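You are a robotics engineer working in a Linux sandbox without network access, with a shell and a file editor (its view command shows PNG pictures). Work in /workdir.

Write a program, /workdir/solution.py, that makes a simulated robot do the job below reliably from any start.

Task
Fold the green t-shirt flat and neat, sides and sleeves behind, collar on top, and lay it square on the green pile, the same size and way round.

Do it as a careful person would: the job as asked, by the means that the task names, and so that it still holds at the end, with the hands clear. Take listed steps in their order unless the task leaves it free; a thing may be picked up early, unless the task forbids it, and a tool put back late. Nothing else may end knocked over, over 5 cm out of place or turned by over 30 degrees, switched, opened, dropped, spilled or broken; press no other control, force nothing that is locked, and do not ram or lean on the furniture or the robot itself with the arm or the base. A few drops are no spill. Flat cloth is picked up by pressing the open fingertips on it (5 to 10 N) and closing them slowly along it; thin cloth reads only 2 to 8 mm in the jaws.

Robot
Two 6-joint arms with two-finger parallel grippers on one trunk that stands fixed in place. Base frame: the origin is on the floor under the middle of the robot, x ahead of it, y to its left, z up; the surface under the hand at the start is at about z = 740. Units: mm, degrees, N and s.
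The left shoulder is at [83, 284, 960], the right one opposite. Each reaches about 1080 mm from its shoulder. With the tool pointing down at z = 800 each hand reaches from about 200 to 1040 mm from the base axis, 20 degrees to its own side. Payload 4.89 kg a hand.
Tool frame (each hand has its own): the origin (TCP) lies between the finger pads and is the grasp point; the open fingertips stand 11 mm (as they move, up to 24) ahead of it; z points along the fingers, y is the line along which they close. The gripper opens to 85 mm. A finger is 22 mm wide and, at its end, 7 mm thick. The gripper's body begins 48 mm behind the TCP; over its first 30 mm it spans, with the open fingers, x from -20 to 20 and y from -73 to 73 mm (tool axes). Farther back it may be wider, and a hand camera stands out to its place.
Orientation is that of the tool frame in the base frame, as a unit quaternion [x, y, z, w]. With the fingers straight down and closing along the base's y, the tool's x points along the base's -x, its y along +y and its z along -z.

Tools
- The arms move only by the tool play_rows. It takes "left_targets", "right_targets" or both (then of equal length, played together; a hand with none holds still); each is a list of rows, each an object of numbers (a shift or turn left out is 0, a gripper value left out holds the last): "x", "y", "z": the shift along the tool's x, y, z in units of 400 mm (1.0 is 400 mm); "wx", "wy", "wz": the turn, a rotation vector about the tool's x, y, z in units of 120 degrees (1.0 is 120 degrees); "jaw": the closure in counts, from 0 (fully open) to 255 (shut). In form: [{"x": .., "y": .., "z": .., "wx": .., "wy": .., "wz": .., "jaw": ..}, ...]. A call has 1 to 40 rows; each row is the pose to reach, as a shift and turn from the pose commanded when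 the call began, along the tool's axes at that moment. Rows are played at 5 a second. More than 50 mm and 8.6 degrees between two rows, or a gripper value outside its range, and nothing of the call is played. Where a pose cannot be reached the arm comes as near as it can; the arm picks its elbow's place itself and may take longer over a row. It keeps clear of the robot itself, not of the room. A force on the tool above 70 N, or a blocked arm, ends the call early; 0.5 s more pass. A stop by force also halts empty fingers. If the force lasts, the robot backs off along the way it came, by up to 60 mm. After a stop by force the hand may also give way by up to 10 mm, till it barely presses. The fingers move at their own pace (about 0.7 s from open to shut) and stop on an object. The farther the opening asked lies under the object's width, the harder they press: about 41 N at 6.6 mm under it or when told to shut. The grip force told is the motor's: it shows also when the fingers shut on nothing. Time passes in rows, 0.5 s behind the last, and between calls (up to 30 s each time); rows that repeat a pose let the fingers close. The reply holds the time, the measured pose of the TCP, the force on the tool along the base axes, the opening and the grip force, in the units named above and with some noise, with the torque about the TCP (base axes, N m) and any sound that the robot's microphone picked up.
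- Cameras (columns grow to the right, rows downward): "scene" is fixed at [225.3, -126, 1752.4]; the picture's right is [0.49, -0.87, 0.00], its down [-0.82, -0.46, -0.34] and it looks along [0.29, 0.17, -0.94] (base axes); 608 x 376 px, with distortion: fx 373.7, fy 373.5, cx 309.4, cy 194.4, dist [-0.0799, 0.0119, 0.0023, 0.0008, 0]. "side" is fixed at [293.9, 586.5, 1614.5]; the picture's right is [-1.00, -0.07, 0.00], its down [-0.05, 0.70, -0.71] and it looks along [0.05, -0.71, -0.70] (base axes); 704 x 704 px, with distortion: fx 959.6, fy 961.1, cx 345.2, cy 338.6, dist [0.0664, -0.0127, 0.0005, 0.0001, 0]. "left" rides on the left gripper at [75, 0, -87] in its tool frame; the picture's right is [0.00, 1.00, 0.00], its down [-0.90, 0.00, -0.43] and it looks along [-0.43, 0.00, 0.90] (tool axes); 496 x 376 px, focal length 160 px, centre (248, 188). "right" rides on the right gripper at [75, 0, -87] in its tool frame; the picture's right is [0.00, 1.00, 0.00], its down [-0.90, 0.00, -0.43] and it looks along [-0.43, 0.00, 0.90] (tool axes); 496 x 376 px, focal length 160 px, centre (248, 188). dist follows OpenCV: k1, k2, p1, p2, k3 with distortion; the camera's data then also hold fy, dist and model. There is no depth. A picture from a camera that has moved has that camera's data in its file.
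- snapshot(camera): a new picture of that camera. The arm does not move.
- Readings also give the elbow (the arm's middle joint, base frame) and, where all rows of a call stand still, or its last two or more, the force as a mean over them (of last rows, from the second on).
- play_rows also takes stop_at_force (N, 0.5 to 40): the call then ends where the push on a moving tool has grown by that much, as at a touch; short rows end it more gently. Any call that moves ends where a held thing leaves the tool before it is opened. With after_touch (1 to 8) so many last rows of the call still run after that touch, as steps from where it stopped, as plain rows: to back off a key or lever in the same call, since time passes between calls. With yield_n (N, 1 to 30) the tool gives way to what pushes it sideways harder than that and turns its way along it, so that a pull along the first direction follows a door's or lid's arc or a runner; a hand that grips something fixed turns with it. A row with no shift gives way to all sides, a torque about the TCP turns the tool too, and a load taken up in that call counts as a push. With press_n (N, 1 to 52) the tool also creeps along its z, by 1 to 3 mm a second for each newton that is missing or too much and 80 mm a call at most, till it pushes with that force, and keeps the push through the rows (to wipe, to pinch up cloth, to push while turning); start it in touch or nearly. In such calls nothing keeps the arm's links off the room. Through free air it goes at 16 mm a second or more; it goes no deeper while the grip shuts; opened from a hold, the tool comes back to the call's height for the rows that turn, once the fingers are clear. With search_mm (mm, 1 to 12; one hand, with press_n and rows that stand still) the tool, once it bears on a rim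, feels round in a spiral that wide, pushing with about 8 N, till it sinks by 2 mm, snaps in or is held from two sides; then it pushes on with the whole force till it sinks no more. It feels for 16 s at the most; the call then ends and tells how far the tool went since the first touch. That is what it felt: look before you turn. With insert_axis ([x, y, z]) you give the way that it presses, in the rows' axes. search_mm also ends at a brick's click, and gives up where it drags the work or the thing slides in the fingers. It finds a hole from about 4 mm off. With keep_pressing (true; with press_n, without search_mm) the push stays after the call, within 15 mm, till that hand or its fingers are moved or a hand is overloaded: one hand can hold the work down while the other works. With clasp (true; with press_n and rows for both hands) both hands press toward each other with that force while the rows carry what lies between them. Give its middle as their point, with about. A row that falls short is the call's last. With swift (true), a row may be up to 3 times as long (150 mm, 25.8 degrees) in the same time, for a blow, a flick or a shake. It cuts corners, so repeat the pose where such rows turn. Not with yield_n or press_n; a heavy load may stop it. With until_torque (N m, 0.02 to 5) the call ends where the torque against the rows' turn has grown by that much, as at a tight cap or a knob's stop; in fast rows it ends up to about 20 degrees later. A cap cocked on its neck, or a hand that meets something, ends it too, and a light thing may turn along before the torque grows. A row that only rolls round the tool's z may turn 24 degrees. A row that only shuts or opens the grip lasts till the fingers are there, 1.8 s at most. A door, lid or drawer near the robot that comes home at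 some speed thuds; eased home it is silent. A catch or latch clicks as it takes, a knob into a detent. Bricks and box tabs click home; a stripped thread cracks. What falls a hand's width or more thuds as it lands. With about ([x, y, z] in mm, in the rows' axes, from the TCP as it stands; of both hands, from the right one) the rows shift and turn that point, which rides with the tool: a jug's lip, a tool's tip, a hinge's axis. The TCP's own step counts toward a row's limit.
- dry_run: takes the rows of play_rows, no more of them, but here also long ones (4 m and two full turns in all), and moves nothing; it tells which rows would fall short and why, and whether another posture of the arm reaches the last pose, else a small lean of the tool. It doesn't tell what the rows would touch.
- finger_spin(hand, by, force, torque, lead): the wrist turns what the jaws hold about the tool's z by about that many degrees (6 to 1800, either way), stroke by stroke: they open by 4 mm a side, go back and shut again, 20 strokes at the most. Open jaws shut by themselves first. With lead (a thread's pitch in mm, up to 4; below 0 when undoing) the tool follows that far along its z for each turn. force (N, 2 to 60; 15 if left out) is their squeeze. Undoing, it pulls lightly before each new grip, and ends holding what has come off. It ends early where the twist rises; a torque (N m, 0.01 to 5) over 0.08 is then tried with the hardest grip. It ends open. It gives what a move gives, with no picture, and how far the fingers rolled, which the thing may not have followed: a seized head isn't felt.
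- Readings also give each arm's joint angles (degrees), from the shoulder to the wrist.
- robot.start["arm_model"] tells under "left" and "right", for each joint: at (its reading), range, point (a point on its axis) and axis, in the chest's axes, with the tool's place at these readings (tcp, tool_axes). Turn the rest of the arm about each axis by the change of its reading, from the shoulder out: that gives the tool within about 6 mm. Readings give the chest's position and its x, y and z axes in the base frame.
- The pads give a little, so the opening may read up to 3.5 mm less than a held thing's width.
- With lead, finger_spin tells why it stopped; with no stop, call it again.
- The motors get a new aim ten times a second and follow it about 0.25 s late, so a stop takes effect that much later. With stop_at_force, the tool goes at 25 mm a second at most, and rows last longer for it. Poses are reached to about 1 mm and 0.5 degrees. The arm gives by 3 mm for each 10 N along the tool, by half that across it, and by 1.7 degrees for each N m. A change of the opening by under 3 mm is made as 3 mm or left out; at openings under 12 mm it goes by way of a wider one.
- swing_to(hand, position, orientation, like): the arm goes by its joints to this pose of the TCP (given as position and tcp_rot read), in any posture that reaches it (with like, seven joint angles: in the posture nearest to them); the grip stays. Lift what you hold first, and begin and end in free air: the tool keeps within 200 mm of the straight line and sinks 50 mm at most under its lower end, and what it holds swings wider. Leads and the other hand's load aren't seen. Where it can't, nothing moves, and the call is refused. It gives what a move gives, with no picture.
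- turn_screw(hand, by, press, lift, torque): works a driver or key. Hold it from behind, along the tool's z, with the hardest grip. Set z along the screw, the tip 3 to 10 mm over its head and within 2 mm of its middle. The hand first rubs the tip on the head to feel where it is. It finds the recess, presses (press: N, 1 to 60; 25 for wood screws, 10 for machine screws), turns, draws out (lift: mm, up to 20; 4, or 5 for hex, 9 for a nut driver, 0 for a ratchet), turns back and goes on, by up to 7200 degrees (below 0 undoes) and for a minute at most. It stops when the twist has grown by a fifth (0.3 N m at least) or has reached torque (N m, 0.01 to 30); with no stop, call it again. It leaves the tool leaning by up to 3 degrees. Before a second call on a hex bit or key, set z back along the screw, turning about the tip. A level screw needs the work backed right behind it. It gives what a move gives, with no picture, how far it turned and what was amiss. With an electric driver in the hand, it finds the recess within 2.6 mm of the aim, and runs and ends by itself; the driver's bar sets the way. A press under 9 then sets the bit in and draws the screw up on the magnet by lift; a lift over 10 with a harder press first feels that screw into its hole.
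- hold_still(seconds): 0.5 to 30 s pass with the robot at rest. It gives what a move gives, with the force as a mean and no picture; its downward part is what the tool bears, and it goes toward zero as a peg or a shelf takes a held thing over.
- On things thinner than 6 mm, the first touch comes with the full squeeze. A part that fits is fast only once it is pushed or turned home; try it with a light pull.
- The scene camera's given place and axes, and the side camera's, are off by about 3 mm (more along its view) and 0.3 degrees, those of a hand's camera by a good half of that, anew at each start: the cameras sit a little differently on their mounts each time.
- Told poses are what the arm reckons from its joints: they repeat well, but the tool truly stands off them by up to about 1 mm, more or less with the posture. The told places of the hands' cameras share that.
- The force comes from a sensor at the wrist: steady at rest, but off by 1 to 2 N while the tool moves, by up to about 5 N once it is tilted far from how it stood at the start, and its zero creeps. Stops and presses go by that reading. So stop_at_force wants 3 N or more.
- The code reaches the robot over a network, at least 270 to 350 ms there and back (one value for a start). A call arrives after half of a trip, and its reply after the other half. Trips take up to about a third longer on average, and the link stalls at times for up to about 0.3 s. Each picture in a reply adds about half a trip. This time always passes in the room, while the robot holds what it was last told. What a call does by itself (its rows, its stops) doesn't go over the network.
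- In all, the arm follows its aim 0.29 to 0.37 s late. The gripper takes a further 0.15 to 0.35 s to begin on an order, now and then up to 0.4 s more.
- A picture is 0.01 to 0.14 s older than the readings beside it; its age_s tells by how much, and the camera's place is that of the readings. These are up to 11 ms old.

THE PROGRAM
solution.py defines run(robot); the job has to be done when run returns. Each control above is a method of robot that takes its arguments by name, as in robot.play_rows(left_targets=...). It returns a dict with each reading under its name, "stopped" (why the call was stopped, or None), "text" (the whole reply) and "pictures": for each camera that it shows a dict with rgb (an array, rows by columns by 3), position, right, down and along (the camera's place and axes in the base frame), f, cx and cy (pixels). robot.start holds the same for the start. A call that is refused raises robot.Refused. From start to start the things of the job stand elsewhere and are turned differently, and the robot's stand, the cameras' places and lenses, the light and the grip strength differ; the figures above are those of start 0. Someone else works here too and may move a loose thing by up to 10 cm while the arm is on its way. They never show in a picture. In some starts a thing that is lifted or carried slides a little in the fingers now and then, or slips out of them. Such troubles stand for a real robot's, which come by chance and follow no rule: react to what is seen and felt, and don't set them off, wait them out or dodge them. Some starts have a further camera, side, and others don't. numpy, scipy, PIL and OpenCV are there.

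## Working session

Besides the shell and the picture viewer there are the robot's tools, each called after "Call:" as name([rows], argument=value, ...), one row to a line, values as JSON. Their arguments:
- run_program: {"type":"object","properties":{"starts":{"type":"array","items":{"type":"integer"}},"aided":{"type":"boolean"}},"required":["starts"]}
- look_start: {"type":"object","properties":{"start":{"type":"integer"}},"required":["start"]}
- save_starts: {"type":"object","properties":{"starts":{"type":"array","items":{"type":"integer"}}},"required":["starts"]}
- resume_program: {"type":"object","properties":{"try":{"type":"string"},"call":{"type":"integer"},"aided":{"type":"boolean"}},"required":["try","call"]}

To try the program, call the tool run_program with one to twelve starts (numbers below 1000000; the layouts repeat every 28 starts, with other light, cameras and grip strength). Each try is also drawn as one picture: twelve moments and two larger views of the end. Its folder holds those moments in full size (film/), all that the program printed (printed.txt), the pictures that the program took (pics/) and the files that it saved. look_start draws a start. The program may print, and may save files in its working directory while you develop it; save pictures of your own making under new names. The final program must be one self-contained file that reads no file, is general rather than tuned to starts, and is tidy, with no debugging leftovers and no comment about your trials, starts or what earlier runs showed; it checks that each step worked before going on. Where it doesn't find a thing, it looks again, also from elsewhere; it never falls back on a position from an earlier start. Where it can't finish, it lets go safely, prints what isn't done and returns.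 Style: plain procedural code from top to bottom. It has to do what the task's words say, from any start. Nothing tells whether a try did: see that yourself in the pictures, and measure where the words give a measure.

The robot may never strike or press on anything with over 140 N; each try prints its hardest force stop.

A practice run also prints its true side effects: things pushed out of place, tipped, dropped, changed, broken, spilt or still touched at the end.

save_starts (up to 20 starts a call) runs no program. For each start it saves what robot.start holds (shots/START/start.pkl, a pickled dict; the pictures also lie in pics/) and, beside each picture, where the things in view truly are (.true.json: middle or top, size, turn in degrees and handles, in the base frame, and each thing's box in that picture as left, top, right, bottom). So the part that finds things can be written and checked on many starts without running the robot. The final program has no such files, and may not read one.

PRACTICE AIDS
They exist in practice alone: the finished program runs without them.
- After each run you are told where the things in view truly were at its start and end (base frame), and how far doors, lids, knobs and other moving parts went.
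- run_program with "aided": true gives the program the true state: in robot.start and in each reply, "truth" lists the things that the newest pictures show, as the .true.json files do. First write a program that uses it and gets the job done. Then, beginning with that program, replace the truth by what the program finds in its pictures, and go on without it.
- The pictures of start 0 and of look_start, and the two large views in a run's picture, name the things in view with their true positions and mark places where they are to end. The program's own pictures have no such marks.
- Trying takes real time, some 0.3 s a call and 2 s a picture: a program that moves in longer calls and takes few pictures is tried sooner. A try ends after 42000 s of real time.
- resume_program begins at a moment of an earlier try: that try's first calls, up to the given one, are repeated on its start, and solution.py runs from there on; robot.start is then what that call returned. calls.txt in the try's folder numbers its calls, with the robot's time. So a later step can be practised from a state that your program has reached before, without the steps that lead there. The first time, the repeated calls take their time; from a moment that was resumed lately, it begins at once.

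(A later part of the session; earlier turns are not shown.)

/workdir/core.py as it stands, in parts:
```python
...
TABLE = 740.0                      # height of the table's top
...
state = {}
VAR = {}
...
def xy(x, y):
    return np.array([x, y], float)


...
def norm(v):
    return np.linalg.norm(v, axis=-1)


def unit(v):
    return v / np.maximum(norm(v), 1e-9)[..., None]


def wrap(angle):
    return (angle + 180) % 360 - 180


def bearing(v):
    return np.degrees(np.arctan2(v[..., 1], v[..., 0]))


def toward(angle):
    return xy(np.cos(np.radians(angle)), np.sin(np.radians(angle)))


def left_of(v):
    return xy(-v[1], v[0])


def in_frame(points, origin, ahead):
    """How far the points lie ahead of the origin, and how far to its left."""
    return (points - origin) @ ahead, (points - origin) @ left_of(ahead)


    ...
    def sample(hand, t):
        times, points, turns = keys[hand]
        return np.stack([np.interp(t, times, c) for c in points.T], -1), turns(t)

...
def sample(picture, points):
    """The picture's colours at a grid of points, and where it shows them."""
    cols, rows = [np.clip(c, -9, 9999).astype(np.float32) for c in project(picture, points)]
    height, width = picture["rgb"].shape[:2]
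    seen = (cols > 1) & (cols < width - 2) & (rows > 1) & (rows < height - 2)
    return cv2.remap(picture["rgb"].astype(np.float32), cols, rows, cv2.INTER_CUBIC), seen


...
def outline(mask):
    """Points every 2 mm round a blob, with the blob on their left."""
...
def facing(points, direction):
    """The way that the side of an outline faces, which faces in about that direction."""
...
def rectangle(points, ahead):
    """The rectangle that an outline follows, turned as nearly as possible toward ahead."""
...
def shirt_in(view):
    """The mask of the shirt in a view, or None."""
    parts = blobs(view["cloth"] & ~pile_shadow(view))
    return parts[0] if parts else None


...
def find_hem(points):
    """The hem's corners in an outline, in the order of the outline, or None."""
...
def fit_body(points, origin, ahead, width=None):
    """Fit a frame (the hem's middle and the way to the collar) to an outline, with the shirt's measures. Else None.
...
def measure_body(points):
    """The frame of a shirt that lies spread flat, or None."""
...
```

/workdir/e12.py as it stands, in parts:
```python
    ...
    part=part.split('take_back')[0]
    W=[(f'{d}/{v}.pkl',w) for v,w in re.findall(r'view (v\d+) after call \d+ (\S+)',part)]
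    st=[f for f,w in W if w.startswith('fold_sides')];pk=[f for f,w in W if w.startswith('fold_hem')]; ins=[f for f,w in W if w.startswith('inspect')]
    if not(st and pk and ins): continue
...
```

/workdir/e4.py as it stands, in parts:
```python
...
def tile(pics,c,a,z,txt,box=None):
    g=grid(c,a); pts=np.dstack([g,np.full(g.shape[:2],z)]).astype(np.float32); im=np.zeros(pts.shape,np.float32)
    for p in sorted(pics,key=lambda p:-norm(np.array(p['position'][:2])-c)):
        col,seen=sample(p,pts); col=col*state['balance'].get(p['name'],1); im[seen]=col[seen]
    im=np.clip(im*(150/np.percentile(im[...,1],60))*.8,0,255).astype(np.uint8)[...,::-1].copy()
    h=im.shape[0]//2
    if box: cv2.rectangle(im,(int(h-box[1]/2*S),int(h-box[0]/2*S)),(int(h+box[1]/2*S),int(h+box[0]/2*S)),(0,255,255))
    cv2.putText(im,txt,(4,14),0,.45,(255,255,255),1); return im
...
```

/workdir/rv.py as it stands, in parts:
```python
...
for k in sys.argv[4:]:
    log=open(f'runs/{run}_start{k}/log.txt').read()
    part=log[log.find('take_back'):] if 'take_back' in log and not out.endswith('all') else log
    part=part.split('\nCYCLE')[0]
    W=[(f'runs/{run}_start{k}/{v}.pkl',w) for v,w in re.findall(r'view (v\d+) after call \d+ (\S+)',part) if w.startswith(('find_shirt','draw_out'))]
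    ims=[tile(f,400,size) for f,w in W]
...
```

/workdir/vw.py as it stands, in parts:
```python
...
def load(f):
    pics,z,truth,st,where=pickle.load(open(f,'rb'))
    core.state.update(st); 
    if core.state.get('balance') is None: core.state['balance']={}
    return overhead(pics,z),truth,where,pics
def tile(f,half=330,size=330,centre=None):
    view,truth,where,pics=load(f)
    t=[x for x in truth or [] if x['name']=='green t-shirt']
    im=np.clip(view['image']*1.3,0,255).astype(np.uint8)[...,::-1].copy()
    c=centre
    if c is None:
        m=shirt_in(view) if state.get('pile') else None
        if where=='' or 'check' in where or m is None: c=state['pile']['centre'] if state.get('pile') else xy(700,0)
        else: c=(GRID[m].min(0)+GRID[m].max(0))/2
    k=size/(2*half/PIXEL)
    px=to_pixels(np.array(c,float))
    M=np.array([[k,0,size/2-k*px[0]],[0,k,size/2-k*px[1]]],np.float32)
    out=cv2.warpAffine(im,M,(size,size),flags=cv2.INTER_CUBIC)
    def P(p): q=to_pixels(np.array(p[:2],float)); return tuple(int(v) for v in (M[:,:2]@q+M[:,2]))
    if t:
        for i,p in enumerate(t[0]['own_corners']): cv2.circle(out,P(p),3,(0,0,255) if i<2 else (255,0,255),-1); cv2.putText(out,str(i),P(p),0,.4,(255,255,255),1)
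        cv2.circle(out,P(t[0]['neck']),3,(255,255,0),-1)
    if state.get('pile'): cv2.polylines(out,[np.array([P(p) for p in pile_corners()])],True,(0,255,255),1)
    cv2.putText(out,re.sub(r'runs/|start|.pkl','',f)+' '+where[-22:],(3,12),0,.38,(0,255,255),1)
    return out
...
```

```bash
cd /workdir; cat > e13.py <<'E'
import glob,pickle,sys,re,numpy as np
from core import *
for f in sorted(sum([glob.glob(f'runs/{r}_start*/log.txt') for r in sys.argv[1:]],[])):
  d=f[:-8]; log=open(f).read()
  start=re.search(r"^(\[\{'name': 'folded.*)$",log,re.M)
  if not start: continue
  start=eval(start.group(1))[0]; c=np.array(start['centre'][:2]); pa=toward(start['yaw']+90)
  for n,part in enumerate(log.split('\nCYCLE ')[1:] or [log]):
    part=part.split('take_back')[0]
    m=list(re.finditer(r'carry_to_pile/carry/carry t=\S+ l (\[.*?\]) F(\[.*?\]) o(\S+) r (\[.*?\]) F(\[.*?\]) o(\S+).*\n(?:    !.*\n)?    hang (.*)',part))
    fin=re.findall(r'inspect_pile truth (.*) neck (.*) open',part)
    if not m or not fin: continue
    m=m[-1]; l,r=np.array(eval(m.group(1))),np.array(eval(m.group(4))); h=eval(m.group(7))
    F=lambda p:np.r_[in_frame(np.array(p[:2],float),c,pa),p[2]-781].round().astype(int)
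    if not h: continue
    print(d[5:],n,'L',F(l),'R',F(r),'F',m.group(2),m.group(5),'neck',F(h[2]),'hem',F(np.mean(h[0][:2],0)),'sl',F(h[0][2]),F(h[0][3]),'-> neck',F(eval(fin[-1][1])),'hem',F(np.mean(eval(fin[-1][0])[:2],0)))
E
python e13.py 013 014
```

```text
013_start37 0 L [115  83 279] R [121 -76 277] F [0.1, -0.7, -1.0] [-0.7, 1.7, 0.4] neck [135   1  44] hem [108 -30  13] sl [125 -96 125] [117 -18  84] -> neck [107 -10  13] hem [100 -42  -2]
013_start38 0 L [108  96 280] R [112 -75 278] F [-0.6, -2.6, -1.5] [-0.4, 1.1, -0.2] neck [147  30  31] hem [84 -1 22] sl [102 -63  57] [108 -12  89] -> neck [120  24   3] hem [71  0  4]
013_start40 0 L [104  78 274] R [123 -69 274] F [0.1, 2.1, 0.6] [0.5, 1.5, -0.1] neck [152  -2  48] hem [110 -25  23] sl [128  34 143] [133 -66 117] -> neck [100 -20   7] hem [ 94 -28  11]
013_start46 0 L [110  77 278] R [110 -73 277] F [0.6, -0.7, -0.4] [-0.7, 1.3, -0.4] neck [135 -20  37] hem [94 -7 11] sl [106  26  87] [120 -60 107] -> neck [ 93 -24   8] hem [85 -3 12]
013_start49 0 L [111  79 282] R [119 -67 280] F [-0.5, -0.7, 0.2] [0.9, 0.9, 0.2] neck [139  -8  43] hem [ 91 -38  28] sl [113  48 120] [127 -49  97] -> neck [ 97 -12   2] hem [ 72 -47   7]
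013_start52 0 L [115  87 279] R [121 -72 278] F [1.6, -1.6, -1.3] [-1.2, 1.5, 0.2] neck [149   9  43] hem [106 -18  30] sl [123  43 120] [145 -10 100] -> neck [100   5   2] hem [ 87 -13  10]
013_start53 0 L [ 98  92 273] R [113 -66 278] F [-1.5, 0.9, -3.1] [-0.5, 1.1, -0.8] neck [127  16  32] hem [106   0  26] sl [103  39 133] [111  21  55] -> neck [114  -6   2] hem [85 -5  4]
013_start54 0 L [114  80 279] R [119 -66 276] F [-0.2, -0.4, -1.1] [-0.6, 1.0, -0.5] neck [164  17  41] hem [111 -31  30] sl [103  78 164] [135 -20  98] -> neck [107   9   2] hem [ 97 -31  10]
013_start55 0 L [ 98  97 276] R [114 -73 278] F [-0.4, -2.1, -1.7] [0.2, 1.3, -0.7] neck [140 -18  17] hem [100  11  14] sl [101  16  85] [117  21  26] -> neck [121 -41   2] hem [ 84  -8 -16]
013_start58 0 L [112  75 280] R [119 -75 278] F [-0.2, 0.0, -0.7] [0.2, 1.2, -0.5] neck [146  19  29] hem [104 -15  39] sl [109  76 136] [138 -44  89] -> neck [112   9   2] hem [ 75 -19   6]
014_start56 0 L [119  81 273] R [129 -84 272] F [0.6, 1.0, -0.4] [0.0, -0.2, -0.2] neck [160 -33  15] hem [117 -31  50] sl [103   2 108] [155  -8  73] -> neck [132 -32 -13] hem [ 76 -34   8]
014_start56 1 L [134  80 265] R [143 -82 263] F [-0.1, 0.6, -1.3] [0.6, 1.4, -0.3] neck [160   4  21] hem [130 -26  26] sl [145  36 109] [144 -60 131] -> neck [115   1   5] hem [114 -25   2]
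014_start57 0 L [126  80 269] R [124 -84 269] F [0.9, -0.7, -0.5] [0.0, 1.1, 0.4] neck [135 -39  36] hem [117 -23  36] sl [116  29 119] [140 -13  81] -> neck [109 -41   3] hem [ 93 -26   6]
014_start61 0 L [115  87 260] R [127 -85 258] F [-0.3, -1.8, -2.7] [-0.6, 1.1, -0.8] neck [156 -11  29] hem [112  -4  40] sl [113  29 131] [139 -26 122] -> neck [119 -29   1] hem [94 -3  8]
014_start63 0 L [117  83 278] R [129 -83 277] F [-1.6, -3.1, -0.6] [1.3, 1.5, -0.3] neck [149   1  35] hem [127 -15  41] sl [109 -23 137] [146 -37  99] -> neck [122 -10   0] hem [103 -18   6]
014_start64 0 L [125  77 268] R [130 -75 265] F [0.1, -0.8, -0.2] [0.0, 1.5, -0.1] neck [148 -12  30] hem [111 -30  35] sl [120  56 131] [142 -18  75] -> neck [116 -19   2] hem [ 94 -33   9]
014_start67 0 L [118  73 259] R [127 -81 256] F [-0.6, 0.2, -0.9] [0.0, 1.2, -0.3] neck [144  -8  27] hem [122  -5  38] sl [115 -28 200] [141 -42  96] -> neck [117 -20   1] hem [102 -11   5]
014_start68 0 L [127  83 275] R [146 -86 275] F [-0.5, -1.9, 0.2] [0.4, 1.2, -0.2] neck [170  -2  28] hem [133 -20  50] sl [140  18 144] [160 -15  91] -> neck [127 -15   0] hem [ 91 -30  10]
014_start69 0 L [ 90  86 260] R [129 -83 268] F [-0.3, 0.5, 0.2] [-1.2, 1.7, -0.7] neck [146  14  33] hem [106 -11  54] sl [120  37 102] [150  -2 104] -> neck [121 -23   0] hem [ 75 -17   6]
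014_start69 1 L [ 89  79 252] R [129 -76 260] F [-0.7, 0.0, 0.0] [-0.1, 2.3, -1.0] neck [146  15  28] hem [108   7  37] sl [111 -49 132] [131 -28 114] -> neck [125  -1  -2] hem [101  -1   8]
014_start70 0 L [141  77 259] R [145 -76 258] F [0.5, -0.2, -0.7] [0.4, 0.5, -0.2] neck [153 -25  16] hem [125  -8  38] sl [141 -62 120] [157 -22  73] -> neck [125 -30  -5] hem [ 99 -10   9]
014_start72 0 L [142  76 279] R [143 -79 279] F [0.1, 0.7, -0.3] [-0.6, 0.7, -0.5] neck [172 -23  32] hem [129 -21  32] sl [119   8 111] [156  -3  75] -> neck [122 -24  -2] hem [105 -23  -4]
014_start72 1 L [126  79 271] R [127 -79 269] F [0.5, 0.9, -0.5] [-0.2, 1.8, -0.5] neck [146   8  25] hem [110  -6  32] sl [112  18 101] [110 -23 144] -> neck [124  14  -1] hem [98 -9  7]
014_start76 0 L [134  92 269] R [140 -79 269] F [1.3, -0.6, 1.1] [-0.9, 2.7, -0.2] neck [149 -10  33] hem [122 -10  41] sl [131  37 125] [151 -43  99] -> neck [117 -24   2] hem [ 90 -19  10]
014_start79 0 L [126 104 249] R [140 -70 259] F [2.9, -7.4, 0.2] [-3.2, 8.1, 1.1] neck [160  19  33] hem [115 -14  44] sl [148  59 135] [154 -15 105] -> neck [116  15   2] hem [ 78 -21   9]
014_start79 1 L [116 103 266] R [124 -78 275] F [2.9, -8.6, 0.9] [-3.7, 8.1, 0.8] neck [174  25  41] hem [109 -13  58] sl [126  47 142] [119 -24 152] -> neck [121   5   3] hem [ 70 -24   9]
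```

View /workdir/pics/e4_0.png

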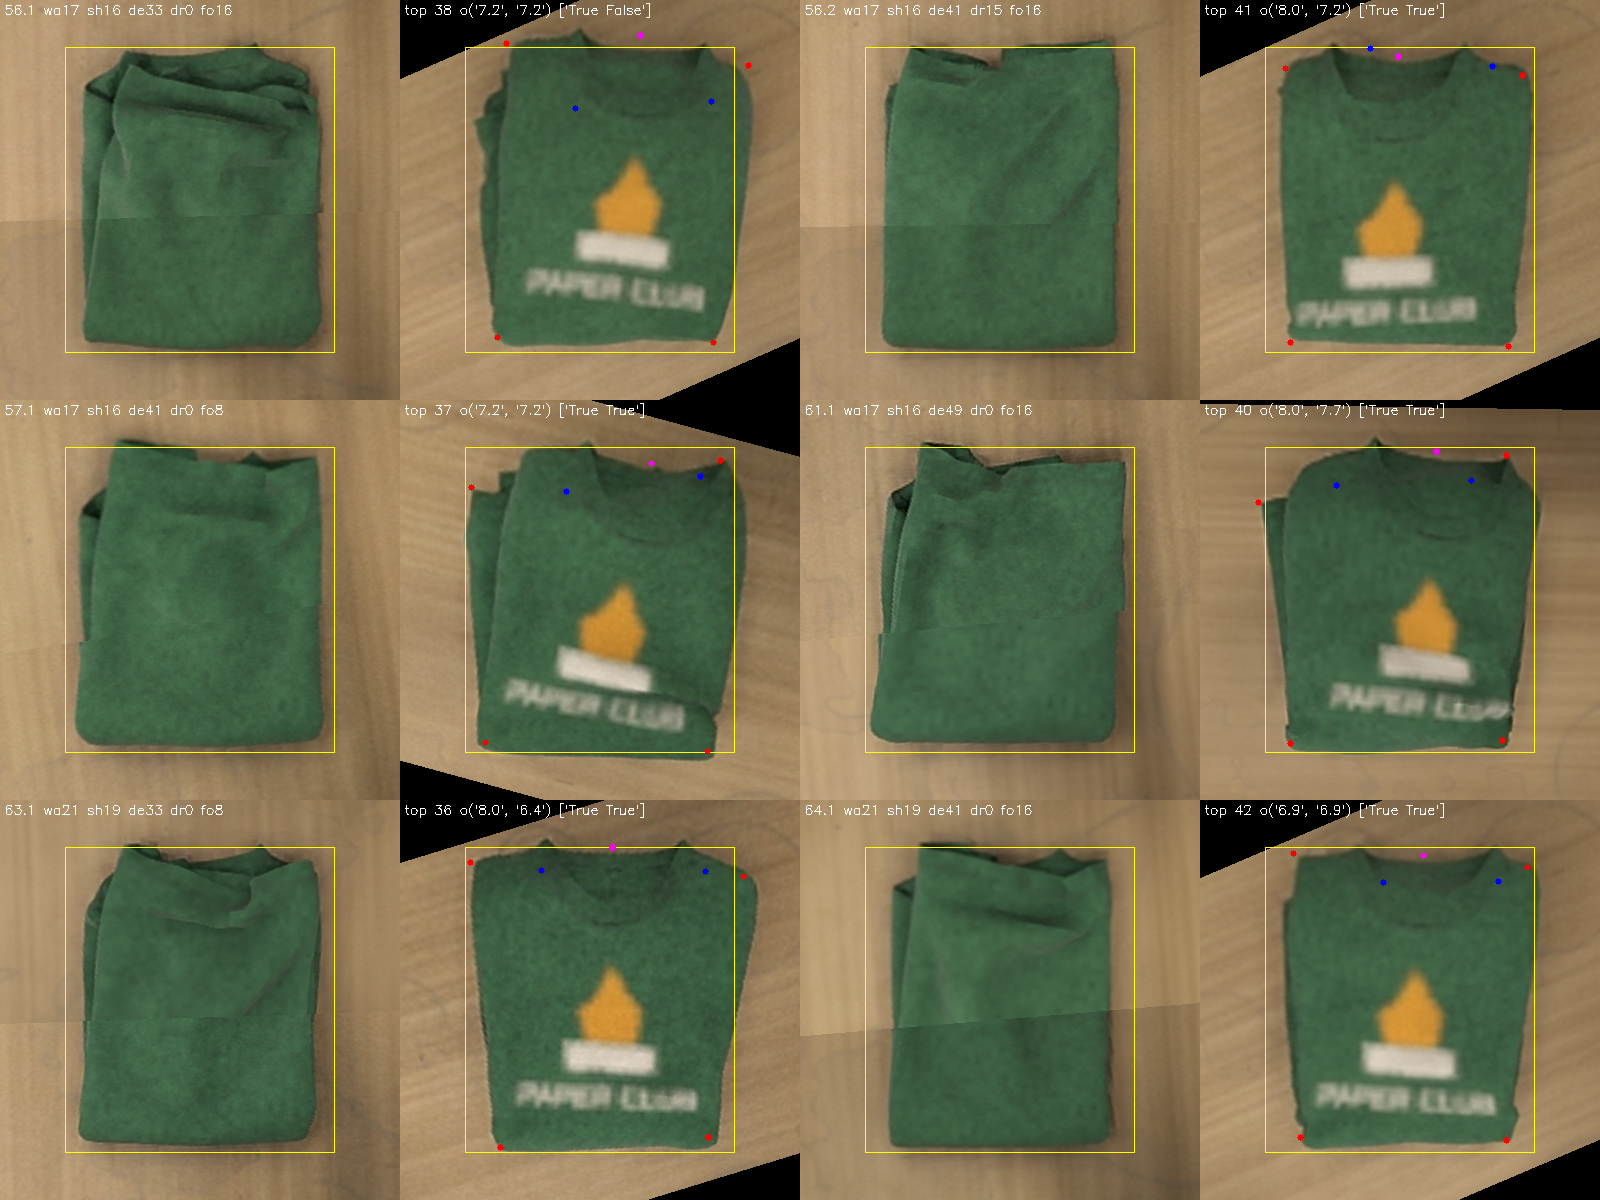

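```bash
cd /workdir; cat > e14.py <<'E'
# spread, strip and packet of each cycle, in the strip's frame
import glob,pickle,sys,re,numpy as np
from vw import *
run=sys.argv[1]; S=0.85; tiles=[]
def tile(f,c,a,z,txt,h=(270,150)):
    view,truth,where,pics=load(f)
    M=np.array([a,left_of(a)]); g=np.stack(np.meshgrid(np.arange(h[0],-h[0],-1/S),np.arange(h[1],-h[1],-1/S),indexing='ij'),-1)@M+c
    pts=np.dstack([g,np.full(g.shape[:2],z)]).astype(np.float32); im=np.zeros(pts.shape,np.float32); best=np.full(g.shape[:2],1e9)
    for p in pics:
        col,seen=sample(p,pts); d=norm(g-np.array(p['position'][:2])); t=seen&(d<best); im[t]=(col*state['balance'].get(p['name'],1))[t]; best[t]=d[t]
    gr=im[...,1][im[...,0]<im[...,1]]
    im=np.clip(im*(115/np.median(gr)),0,255).astype(np.uint8)[...,::-1].copy()
    P=lambda q:(int((h[1]-(np.array(q[:2])-c)@M[1])*S),int((h[0]-(np.array(q[:2])-c)@M[0])*S))
    for v in (-90,0,90): cv2.line(im,P(c+M[1]*v+a*300),P(c+M[1]*v-a*300),(0,255,255))
    for t in truth:
        if t['name']=='green t-shirt':
            for q in t['own_corners']: cv2.circle(im,P(q),3,(255,0,0),-1)
            cv2.circle(im,P(t['neck']),3,(255,0,255),-1)
    cv2.putText(im,txt,(4,14),0,.45,(255,255,255),1); return im,P
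for k in sys.argv[2:]:
  k,n=k.split('.'); log=open(f'runs/{run}_start{k}/log.txt').read(); parts=log.split('\nCYCLE '); part=parts[int(n)].split('take_back')[0]
  Vs=lambda s:[(f'runs/{run}_start{k}/{v}.pkl',w) for v,w in re.findall(r'view (v\d+) after call \d+ (\S+)',s)]
  W=Vs(part); sp=[f for f,w in Vs(parts[int(n)-1]) if w.startswith('find_shirt')][-1]
  st=[f for f,w in W if w.startswith('fold_sides')];pk=[f for f,w in W if w.startswith('fold_hem')]
  view=load(st[-1])[0]; r=rectangle(outline(shirt_in(view)),xy(0,1)); c,a=r['centre'],r['ahead']
  a0,_=tile(sp,c,a,TABLE+4,f'{k}.{n}',(270,230)); a1,P=tile(st[-1],c,a,TABLE+8,''); a2,P=tile(pk[-1],c,a,TABLE+14,'')
  for w,im in (('fold_hem/fold/pinch',a1),('fold_hem/fold/lay_down/carry/carry',a2)):
    m=re.findall(w+r' t=\S+ l (\[.*?\]) F.*? r (\[.*?\]) F',part)[-1]
    for q in m: cv2.circle(im,P(eval(q)),5,(0,0,255),1)
  tiles.append(np.hstack([a0,a1,a2]))
while len(tiles)%2: tiles.append(tiles[0]*0)
rows=[np.hstack(tiles[i:i+2]) for i in range(0,len(tiles),2)]
for n in range(0,len(rows),3): cv2.imwrite(f'pics/e14_{n//3}.png',np.vstack(rows[n:n+3]))
E
python e14.py 014 56.1 56.2 57.1 61.1 63.1 64.1 67.1 68.1 69.1 69.2 70.1 76.1
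```

```text
(no output)
```

View /workdir/pics/e14_0.png

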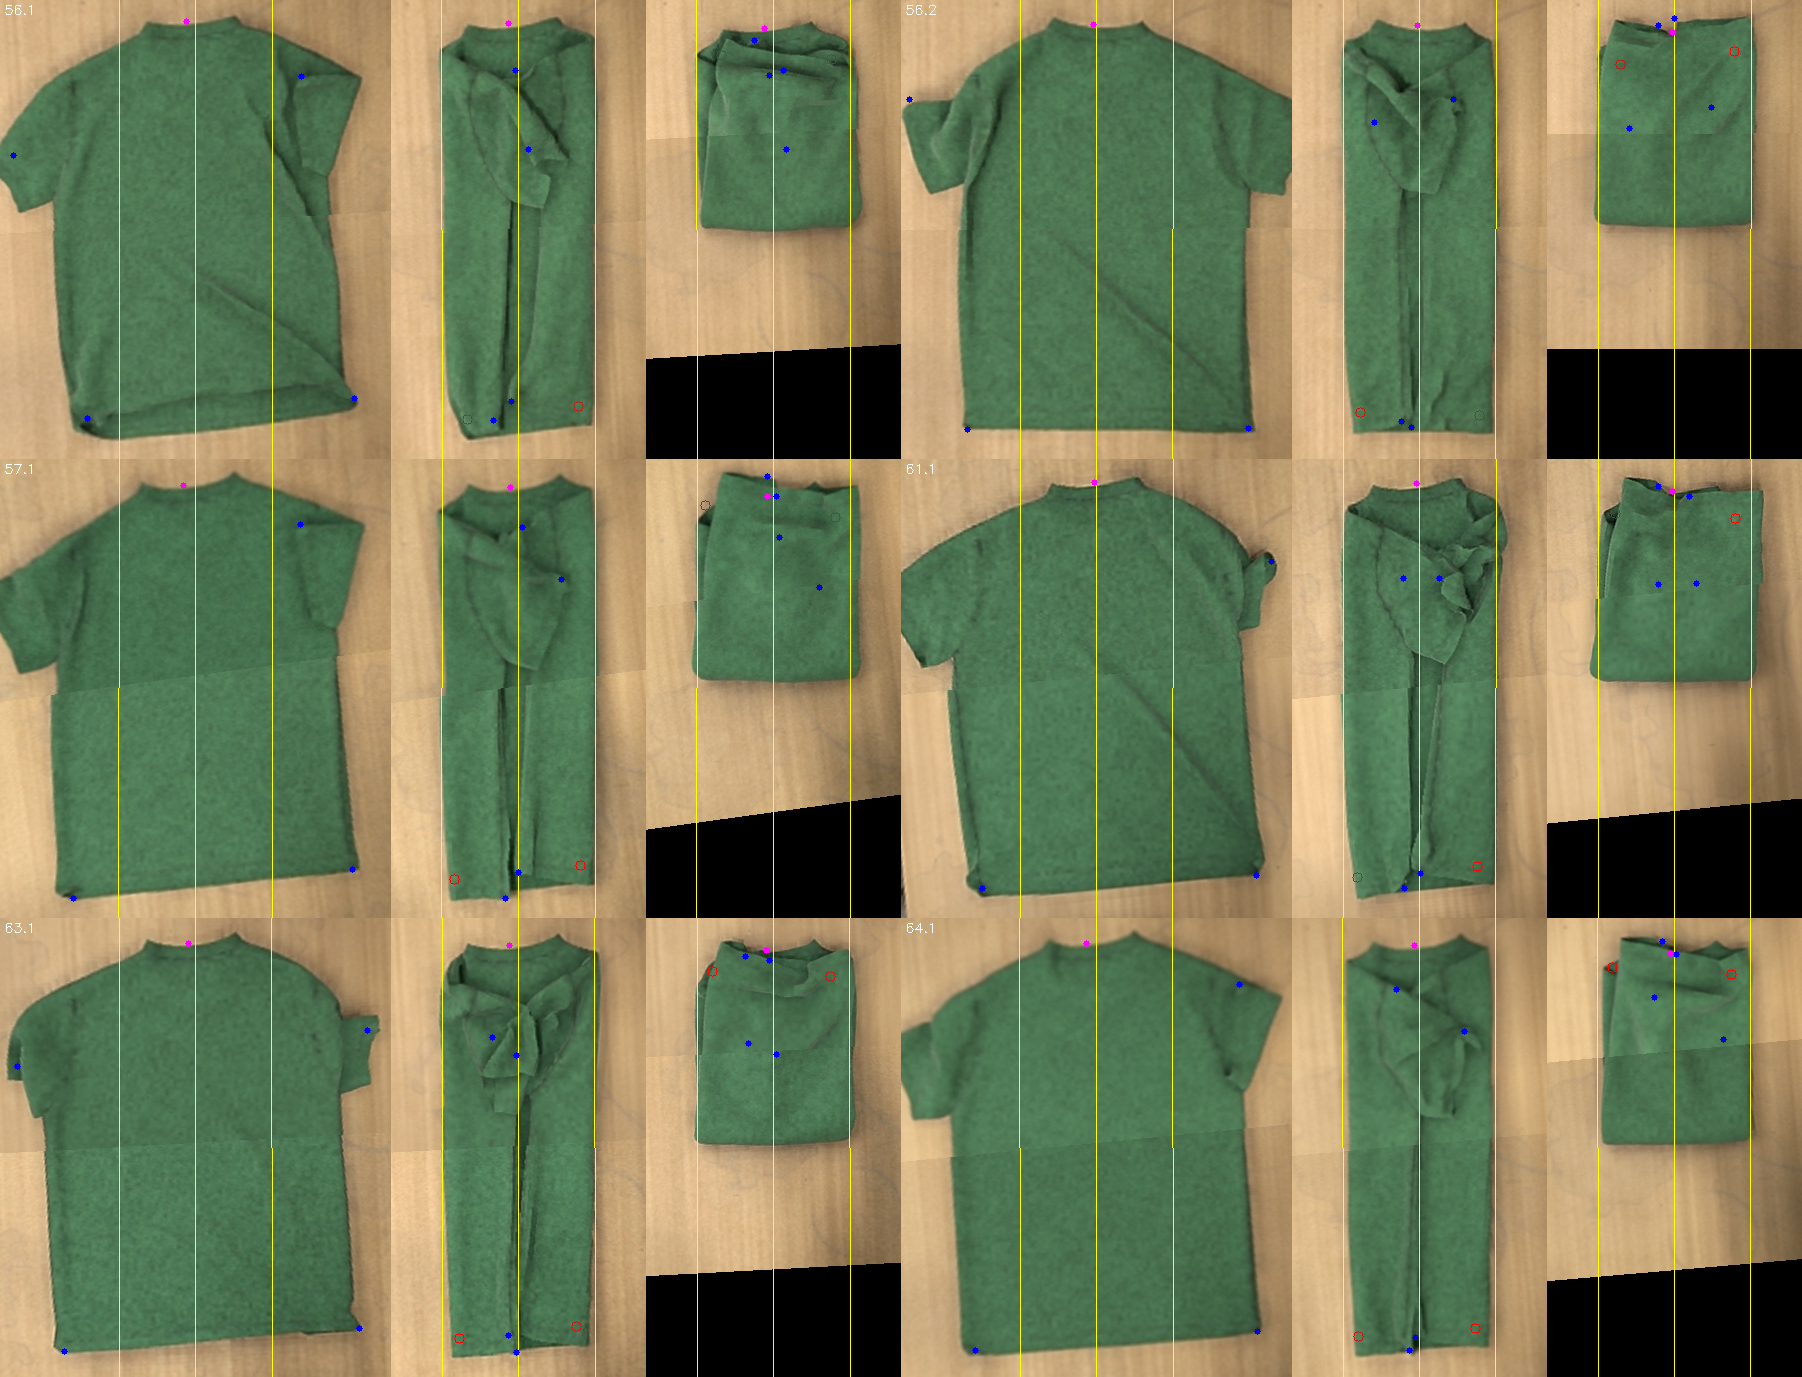

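View /workdir/pics/e14_1.png

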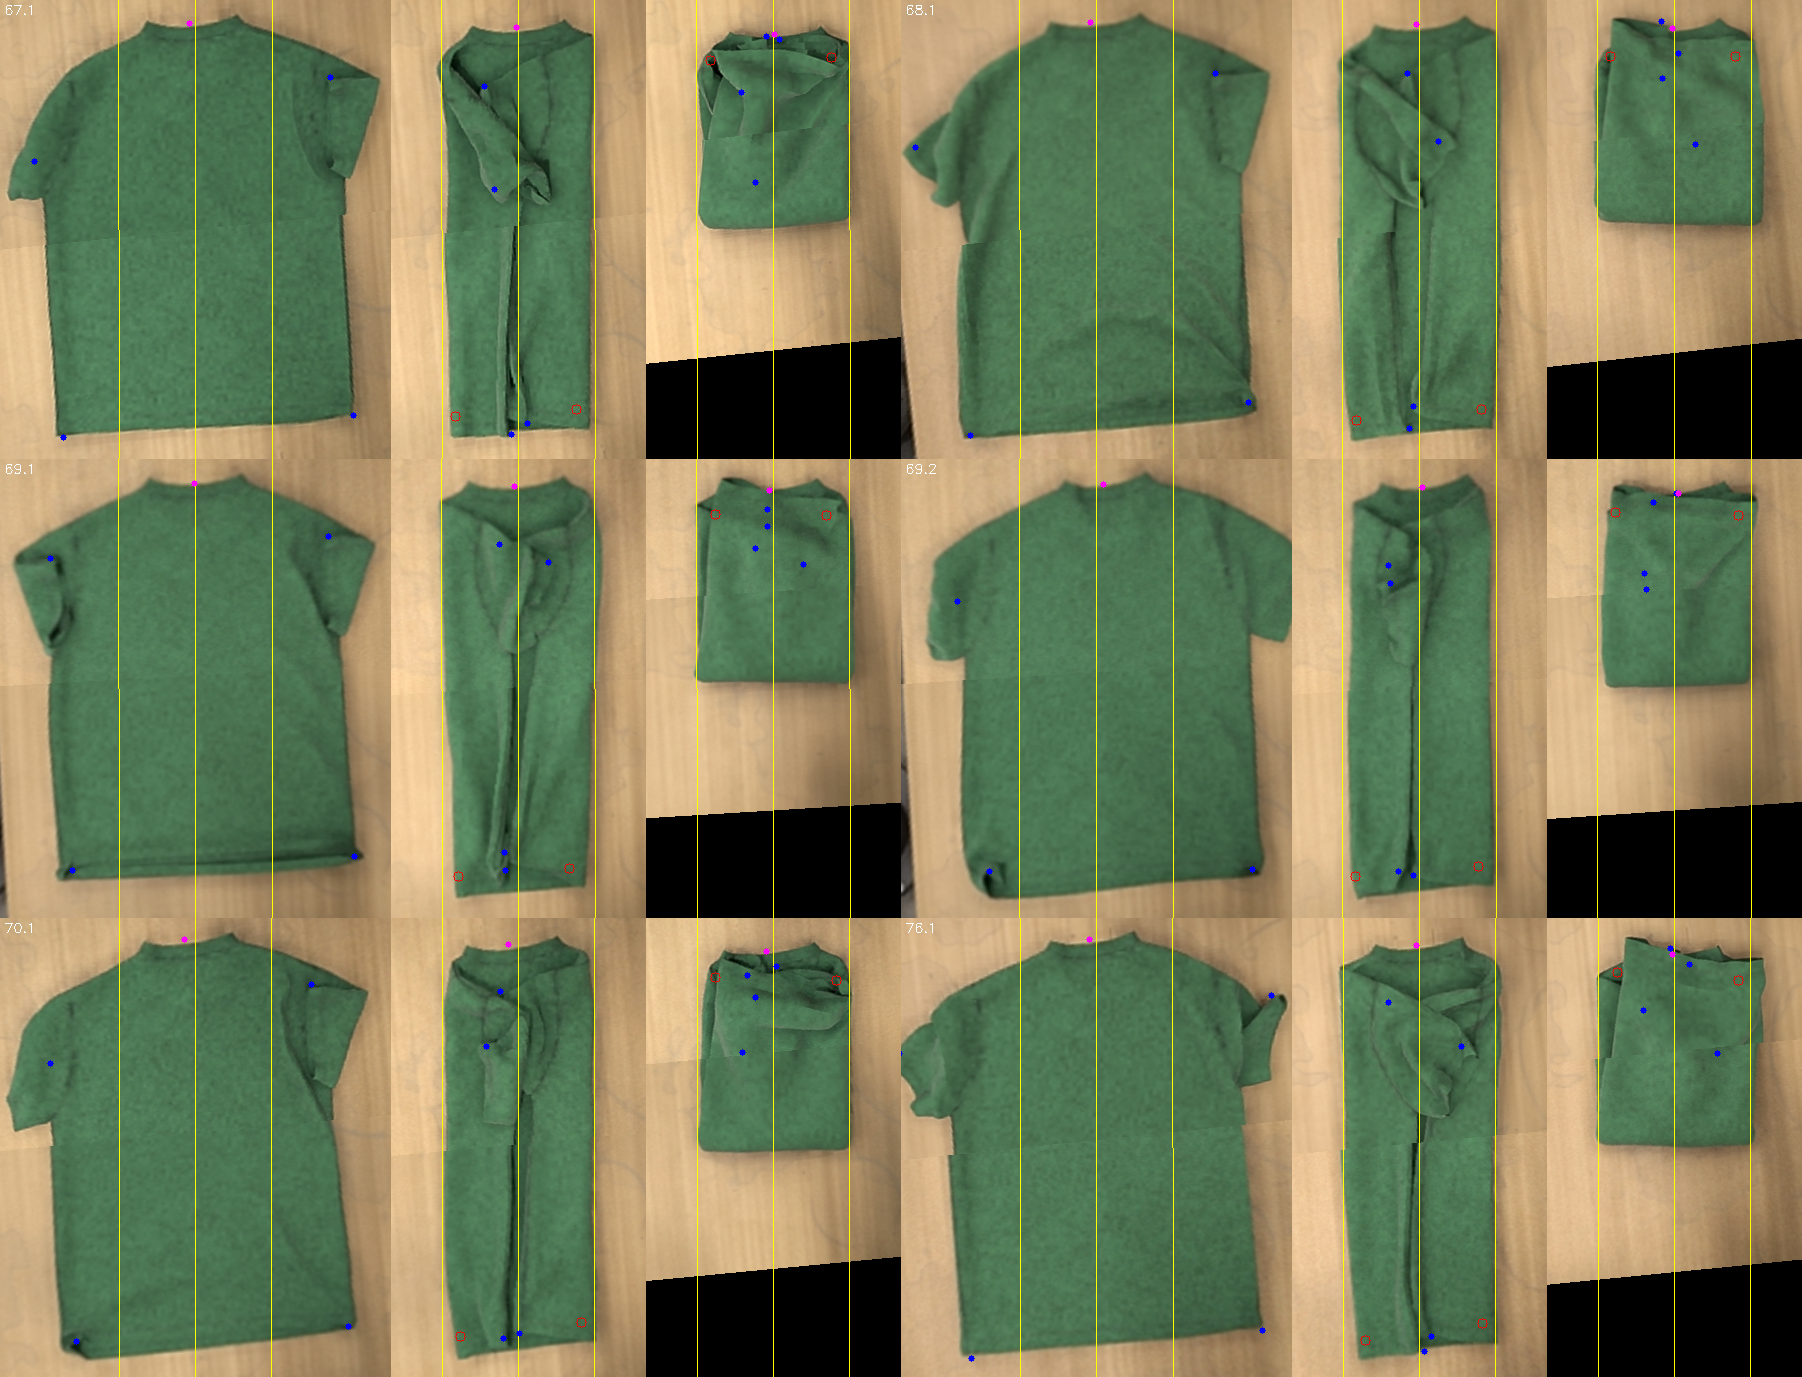

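```bash
cd /workdir; cat > e15.py <<'E'
# side creases against the true axis
import glob,pickle,sys,re,numpy as np
from vw import *
R=[]
for f in sorted(sum([glob.glob(f'runs/{r}_start*/log.txt') for r in sys.argv[1:]],[])):
  d=f[:-8]; log=open(f).read()
  W=[(f'{d}/{v}.pkl',w) for v,w in re.findall(r'view (v\d+) after call \d+ (\S+)',log)]
  var=eval(re.search(r'^VAR (.*)',log,re.M).group(1))
  for i,(g,w) in enumerate(W):
    if not(w.startswith('find_shirt') and i+3<len(W) and [x[1].split('/')[0] for x in W[i+1:i+4]]==['fold_sides','fold_sides','fold_hem']): continue
    T=lambda truth:[x for x in truth if x['name']=='green t-shirt'][0]
    view,truth,_,_=load(g); pts=outline(shirt_in(view)); t=T(truth); b=measure_body(pts)
    if not b: continue
    hem=np.array(t['own_corners'][:2])[:,:2]; neck=np.array(t['neck'][:2])
    # true axis: neck and middle of the body's sides
    u,v=in_frame(pts,b['origin'],b['ahead']); o=b['origin']; a=unit(neck-hem.mean(0)); o=hem.mean(0)
    hemdir=wrap(bearing(hem[0]-hem[1])*2)/2
    row=[bearing(b['ahead'])-90,bearing(a)-90,hemdir,in_frame(neck,b['origin'],b['ahead'])[1],in_frame(o,b['origin'],b['ahead'])[1]]
    s=''
    for j in (1,2):
        view,truth,_,_=load(W[i+j][0]); pts=outline(shirt_in(view)); t=T(truth); b2=fit_body(pts,b['origin'],b['ahead'],b['width'])
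        u,v=in_frame(pts,b['origin'],b['ahead'])
        e=[[ (way*v)[abs(u-st)<12].max() for st in (40,230,400)] for way in ((-1,) if j==1 else (-1,1))]
        nv=in_frame(np.array(t['neck'][:2]),b['origin'],b['ahead'])[1]
        s+=' | '+' '.join('[%3.0f %3.0f %3.0f]'%tuple(x) for x in e)+' neck %3.0f'%nv+(' b2 %4.1f %3.0f'%(bearing(b2['ahead'])-bearing(b['ahead']),in_frame(b2['origin'],b['origin'],b['ahead'])[1]) if b2 else '')
        row+=sum(e,[])+[nv]
    c=state['pile']['width']/2
    print('%-12s'%d[5:],'plan %3.0f %3.0f'%(c-var['waist'],c-var['shoulder']),'est %4.1f true %4.1f hem %4.1f neckv %3.0f hemv %3.0f'%tuple(row[:5]),s); R.append(row+[c-var['waist'],c-var['shoulder']])
R=np.array(R); np.set_printoptions(precision=1,suppress=True,linewidth=200); print(np.nanmean(R,0)); print(np.nanstd(R,0))
E
python e15.py 013 014
```

```text
013_start37  plan  84  84 est -4.1 true -2.9 hem -0.3 neckv   5 hemv  -5  | [ 84  90  92] neck   3 b2  0.6  -6 | [ 79  86  87] [ 85  89  89] neck   8 b2  0.4  -1
013_start40  plan  79  77 est -2.0 true  0.5 hem -0.2 neckv   2 hemv -19  | [ 73  77  83] neck  -3 b2  0.9 -12 | [ 73  77  83] [ 81  90  85] neck  -2 b2 -2.2  13
013_start46  plan  85  85 est -1.4 true  0.6 hem  0.3 neckv   6 hemv -10  | [ 82  86 100] neck   1 b2  0.6  -9 | [ 80  86 101] [ 85  87  84] neck   1 b2 -0.9   3
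013_start49  plan  77  83 est -3.1 true  0.6 hem  4.0 neckv   5 hemv -25  | [ 64  78  87] neck  -1 b2  0.8 -10 | [ 64  76  85] [ 82  88  85] neck   1 b2 -1.9  13
013_start50  plan  80  78 est -3.4 true -2.6 hem -1.9 neckv   3 hemv  -3  | [ 77  84  93] neck   3 b2  0.8  -8 | [ 72  84  94] [ 82  88  89] neck   4 b2 -1.0   8
013_start52  plan  85  85 est -4.1 true -3.3 hem -2.3 neckv   2 hemv  -4  | [ 84  86  89] neck  -1 b2  0.6  -7 | [ 79  85  89] [ 87  90  91] neck   2 b2 -0.6   5
013_start53  plan  78  84 est -3.4 true -1.3 hem -0.3 neckv   7 hemv -10  | [ 77  82  88] neck   3 b2  0.7  -8 | [ 76  80  88] [ 81  86  87] neck   3 b2 -1.3   8
013_start54  plan  80  78 est -3.6 true -2.4 hem -0.2 neckv  -0 hemv -10  | [ 70  72  80] neck  -2 b2  0.2  -5 | [ 71  72  81] [ 86  85  84] neck  -2 b2 -1.6  11
013_start55  plan  85  85 est -1.2 true -1.1 hem  2.2 neckv   2 hemv   2  | [ 82  86  86] neck  -2 b2 -0.1  -2 | [ 78  86  85] [ 90  92  92] neck  -1 b2 -1.5  10
013_start58  plan  78  84 est -0.8 true  1.3 hem -1.6 neckv   2 hemv -15  | [ 78  82  92] neck  -2 b2  0.4  -9 | [ 74  82  92] [ 80  81  82] neck  -2 b2 -1.3   6
013_start60  plan  80  78 est  1.0 true  2.8 hem  3.8 neckv   0 hemv -15  | [ 76  83  81] neck  -2 b2  0.2  -4 | [ 70  81  82] [ 92  91  90] neck  -2 b2 -2.0  12
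014_start56  plan  88  89 est -2.0 true  1.8 hem  1.1 neckv   6 hemv -24  | [ 84  88  94] neck   6 b2  0.9  -5 | [ 82  87  94] [ 89  91  89] neck   7 b2  0.1   3
014_start56  plan  88  89 est  1.1 true  1.7 hem -0.2 neckv   1 hemv  -3  | [ 80  89  89] neck  -0 b2 -0.2  -1 | [ 76  88  89] [ 93  92  93] neck   1 b2 -1.8  11
014_start61  plan  88  89 est -3.7 true -2.0 hem -3.0 neckv  -1 hemv -15  | [ 80  87 104] neck  -1 b2  0.2  -3 | [ 79  86 104] [ 92  98  91] neck  -0 b2 -0.7   8
014_start63  plan  84  86 est -1.9 true  0.2 hem  1.3 neckv   5 hemv -13  | [ 85  88  97] neck   5 b2  1.1  -7 | [ 79  89  97] [ 87  93  92] neck   7 b2 -0.1   4
014_start64  plan  84  86 est -2.8 true -0.8 hem -1.2 neckv   6 hemv -11  | [ 75  82  89] neck   1 b2 -0.2  -2 | [ 72  81  89] [ 90  89  85] neck   1 b2 -2.1  13
014_start67  plan  84  86 est -4.5 true -3.0 hem -1.5 neckv   3 hemv  -9  | [ 84  87  93] neck  -3 b2  0.4  -9 | [ 79  84  91] [ 88  89  90] neck  -1 b2 -1.4   7
014_start68  plan  88  89 est -5.3 true -3.6 hem  0.5 neckv   7 hemv  -7  | [ 84  91  92] neck   4 b2  0.6  -6 | [ 81  90  93] [ 96 102  98] neck   4 b2 -1.4  10
014_start69  plan  88  89 est -2.5 true -0.4 hem -0.5 neckv   1 hemv -15  | [ 81  89 100] neck  -2 b2  1.0 -10 | [ 77  87  96] [ 84  91  93] neck   5 b2  0.2   2
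014_start69  plan  88  89 est -3.1 true -1.1 hem -3.1 neckv   2 hemv -14  | [ 80  74  76] neck   3 b2  0.6  -6 | [ 73  69  73] [ 97  99  93] neck   7 b2 -1.6  18
014_start70  plan  89  90 est -3.0 true -1.2 hem -2.1 neckv   4 hemv -11  | [ 89  91  97] neck  -0 b2  0.0  -5 | [ 82  87  95] [ 90  90  82] neck   3 b2 -0.9   7
014_start72  plan  85  87 est -4.5 true -1.7 hem  0.0 neckv   6 hemv -17  | [ 87  87  91] neck   3 b2  0.0  -2 | [ 84  86  91] [ 91  91  90] neck   3 b2 -1.1   7
014_start72  plan  84  86 est  3.7 true  4.1 hem -0.2 neckv  -0 hemv  -3  | [ 84  85  87] neck  -2 b2  0.8  -8 | [ 82  85  87] [ 82  91  94] neck  -1 b2 -0.8   4
014_start76  plan  84  86 est -3.7 true -1.8 hem -0.2 neckv   4 hemv -12  | [ 83  86  96] neck  -0 b2  0.7  -8 | [ 79  84  97] [ 89  98  91] neck  -1 b2 -1.6  10
014_start79  plan  84  86 est -5.5 true -2.7 hem -3.0 neckv   8 hemv -15  | [ 82  85  96] neck   4 b2  1.1 -11 | [ 80  84  96] [ 82  87  89] neck   6 b2 -0.2   2
[ -2.5  -0.7  -0.3   3.5 -11.3  80.2  84.7  90.9   0.5  76.8  83.3  90.4  87.2  90.7  89.    1.9  83.8  85. ]
[2.1 2.  1.8 2.5 6.3 5.4 4.9 6.5 2.6 4.5 4.9 6.7 4.8 4.4 4.  3.2 3.5 3.7]
```

```bash
cd /workdir; cat > e16.py <<'E'
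import glob,pickle,sys,re,numpy as np
from vw import *
D=[]
for f in sorted(sum([glob.glob(f'runs/{r}_start*/log.txt') for r in ('012','013','014')],[])):
  d=f[:-8]; log=open(f).read()
  W=[(f'{d}/{v}.pkl',w) for v,w in re.findall(r'view (v\d+) after call \d+ (\S+)',log)]
  for i,(g,w) in enumerate(W):
    if not(w.startswith('find_shirt') and i+3<len(W) and [x[1].split('/')[0] for x in W[i+1:i+4]]==['fold_sides','fold_sides','fold_hem']): continue
    row=[]
    for j in range(4):
        view,truth,_,_=load(W[i+j][0]); row.append((outline(shirt_in(view)),[x for x in truth if x['name']=='green t-shirt'][0]))
    D.append((d[5:],row,dict(state['pile'])))
pickle.dump(D,open('folds.pkl','wb')); print(len(D))
E
python e16.py; cat > e17.py <<'E'
import pickle,numpy as np
from core import *
R=[]
for name,row,pile in pickle.load(open('folds.pkl','rb')):
    pts,t=row[0]; b=measure_body(pts)
    if not b: continue
    hem=np.array(t['own_corners'][:2])[:,:2]; neck=np.array(t['neck'][:2]); o=hem.mean(0); a=unit(neck-o)
    u,v=in_frame(pts,o,a); h=find_hem(pts)
    mids=[(v[abs(u-s)<10].max()+v[abs(u-s)<10].min())/2 for s in (25,50,80,140,200)]
    hd=wrap(bearing(-facing(pts[u<120],-a))-bearing(a))
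    col=[pts[np.argmax(np.where(abs(v*way-60)<45,u,0))] for way in (1,-1)]
    r=[in_frame((h[0]+h[1])/2,o,a)[1],*mids,in_frame(np.mean(col,0),o,a)[1],hd,wrap(bearing(col[0]-col[1])-90-bearing(a)),norm(hem[0]-hem[1]),wrap(bearing(b['ahead'])-bearing(a))]; R.append(r)
    print('%-12s'%name,np.round(r,1))
R=np.array(R); np.set_printoptions(precision=1,suppress=True,linewidth=200); print(np.nanmean(R,0)); print(np.nanstd(R,0))
E
python e17.py 2>&1 | tr -s ' ' | tail -45
```

```text
35
012_start41 [ -8.7 -10.1 -10.8 -11.6 -10.7 -7.1 -5.6 5. 2.7 276.2 0.8]
012_start43 [ 4.100e+00 7.600e+00 7.300e+00 6.900e+00 3.800e+00 1.000e-01
 -2.000e-01 0.000e+00 4.300e+00 3.362e+02 -7.000e-01]
012_start47 [ 7.3 7.7 7. 8.3 10.8 11.5 1.8 1.9 3. 323.1 -1.5]
012_start48 [ -4.2 -0.4 0.5 1.2 2.1 3.5 -4. 1.6 2.2 327.2 -1.1]
012_start51 [ 0.5 3.9 7.9 10.4 12.3 10. 4.6 0.7 -2.1 319.2 -1.5]
012_start59 [ 2.4 5.3 7.2 7.3 7.6 6.9 -2.8 1.5 2.4 330. -2. ]
013_start37 [ 3.2e+00 3.1e+00 2.7e+00 2.9e+00 2.3e+00 8.0e-01 -4.8e+00 5.0e-01
 -2.0e-01 3.4e+02 -1.2e+00]
013_start40 [ 9.8 9.7 10.6 12.2 12.9 13.9 -1. 2.3 -0. 328. -2.5]
013_start46 [ 3.7 5.1 5.6 6.2 5.6 5.7 -4.1 -0.4 0.6 348. -2. ]
013_start49 [ 6.6 8.9 12.9 14.2 16. 16.5 -4.5 1.2 -0.5 325.8 -3.7]
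013_start50 [ 0.8 1.9 1.6 1.3 2.2 5. -3.2 2.2 2.7 326.2 -0.8]
013_start52 [ 2.2 1.1 1.6 1.9 2.6 4.2 -2. 0.8 0.7 328.3 -0.8]
013_start53 [ 3.00e-01 1.10e+00 2.00e+00 3.30e+00 4.70e+00 4.90e+00 -6.20e+00
 3.00e+00 2.70e+00 3.31e+02 -2.10e+00]
013_start54 [ 1.4 4.6 5.4 5.9 8. 7.4 0. 3.2 1.4 341. -1.3]
013_start55 [ -5.8 -4.4 -2. -2.2 -2.2 -1.1 -2. 2.4 0. 316.2 -0. ]
013_start58 [ 7.3 10. 10.4 10.7 10.7 11.9 -1.9 -1.1 1.3 329.1 -2.1]
013_start60 [ 1.4 1.4 2.8 5.6 11.1 12.1 0.9 2.6 0.7 330.7 -1.8]
014_start56 [ 8.9 14.1 17. 17.4 15.8 17.1 -1.6 1.4 -0.5 314.1 -3.7]
014_start56 [-7.0e-01 2.0e-01 5.0e-01 1.0e+00 2.6e+00 1.1e+00 -5.0e-01 -2.4e+00
 -5.4e+00 3.3e+02 -6.0e-01]
014_start61 [ 3.7 4. 6.1 8.3 11.4 13.5 1. 2. 2.3 323.4 -1.7]
014_start63 [ 5.9 7.4 7.8 7.7 7.9 8.2 -4.2 2.5 1.3 348.1 -2.2]
014_start64 [ 4.400e+00 6.600e+00 6.600e+00 6.600e+00 6.400e+00 5.500e+00
 -5.900e+00 1.000e-01 1.000e+00 3.331e+02 -2.000e+00]
014_start67 [ 5.600e+00 3.900e+00 4.100e+00 4.200e+00 5.400e+00 6.500e+00
 -3.300e+00 -2.000e-01 1.900e+00 3.421e+02 -1.500e+00]
014_start68 [ 1.2 3. 4.1 3.7 3.4 1.4 -6.3 1.6 2.6 330. -1.7]
014_start69 [ 7.3 7.8 7.9 9.1 10.6 11. 0.6 -0.6 -0.5 333. -2. ]
014_start69 [ 3.9 8.9 10.4 10.9 9. 7.6 -2.7 3.8 3.7 309.5 -2.1]
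014_start70 [ 5.6 5.1 5.5 6.1 7.3 7.2 -3.8 2.5 2.4 321.2 -1.8]
014_start72 [ 6.9 7.6 7.7 8.4 9.4 9.1 -6.5 0.5 1.8 320. -2.8]
014_start72 [ 4.8 5.8 5.8 4.4 2.2 0.9 0. -4.3 -9.2 334. -0.4]
014_start76 [ 6.2 6.7 6.5 6.5 7.2 8.3 -2.7 1. 3.1 344. -1.8]
014_start79 [ 4.1 5.3 6.2 6.6 7.7 8.2 -7.1 0.8 1.4 343.5 -2.7]
[ 3.2 4.6 5.4 6. 6.7 6.8 -2.5 1.2 0.9 328.5 -1.7]
[ 4.1 4.5 4.9 5.2 5.3 5.3 2.7 1.8 2.6 13.4 0.9]
```

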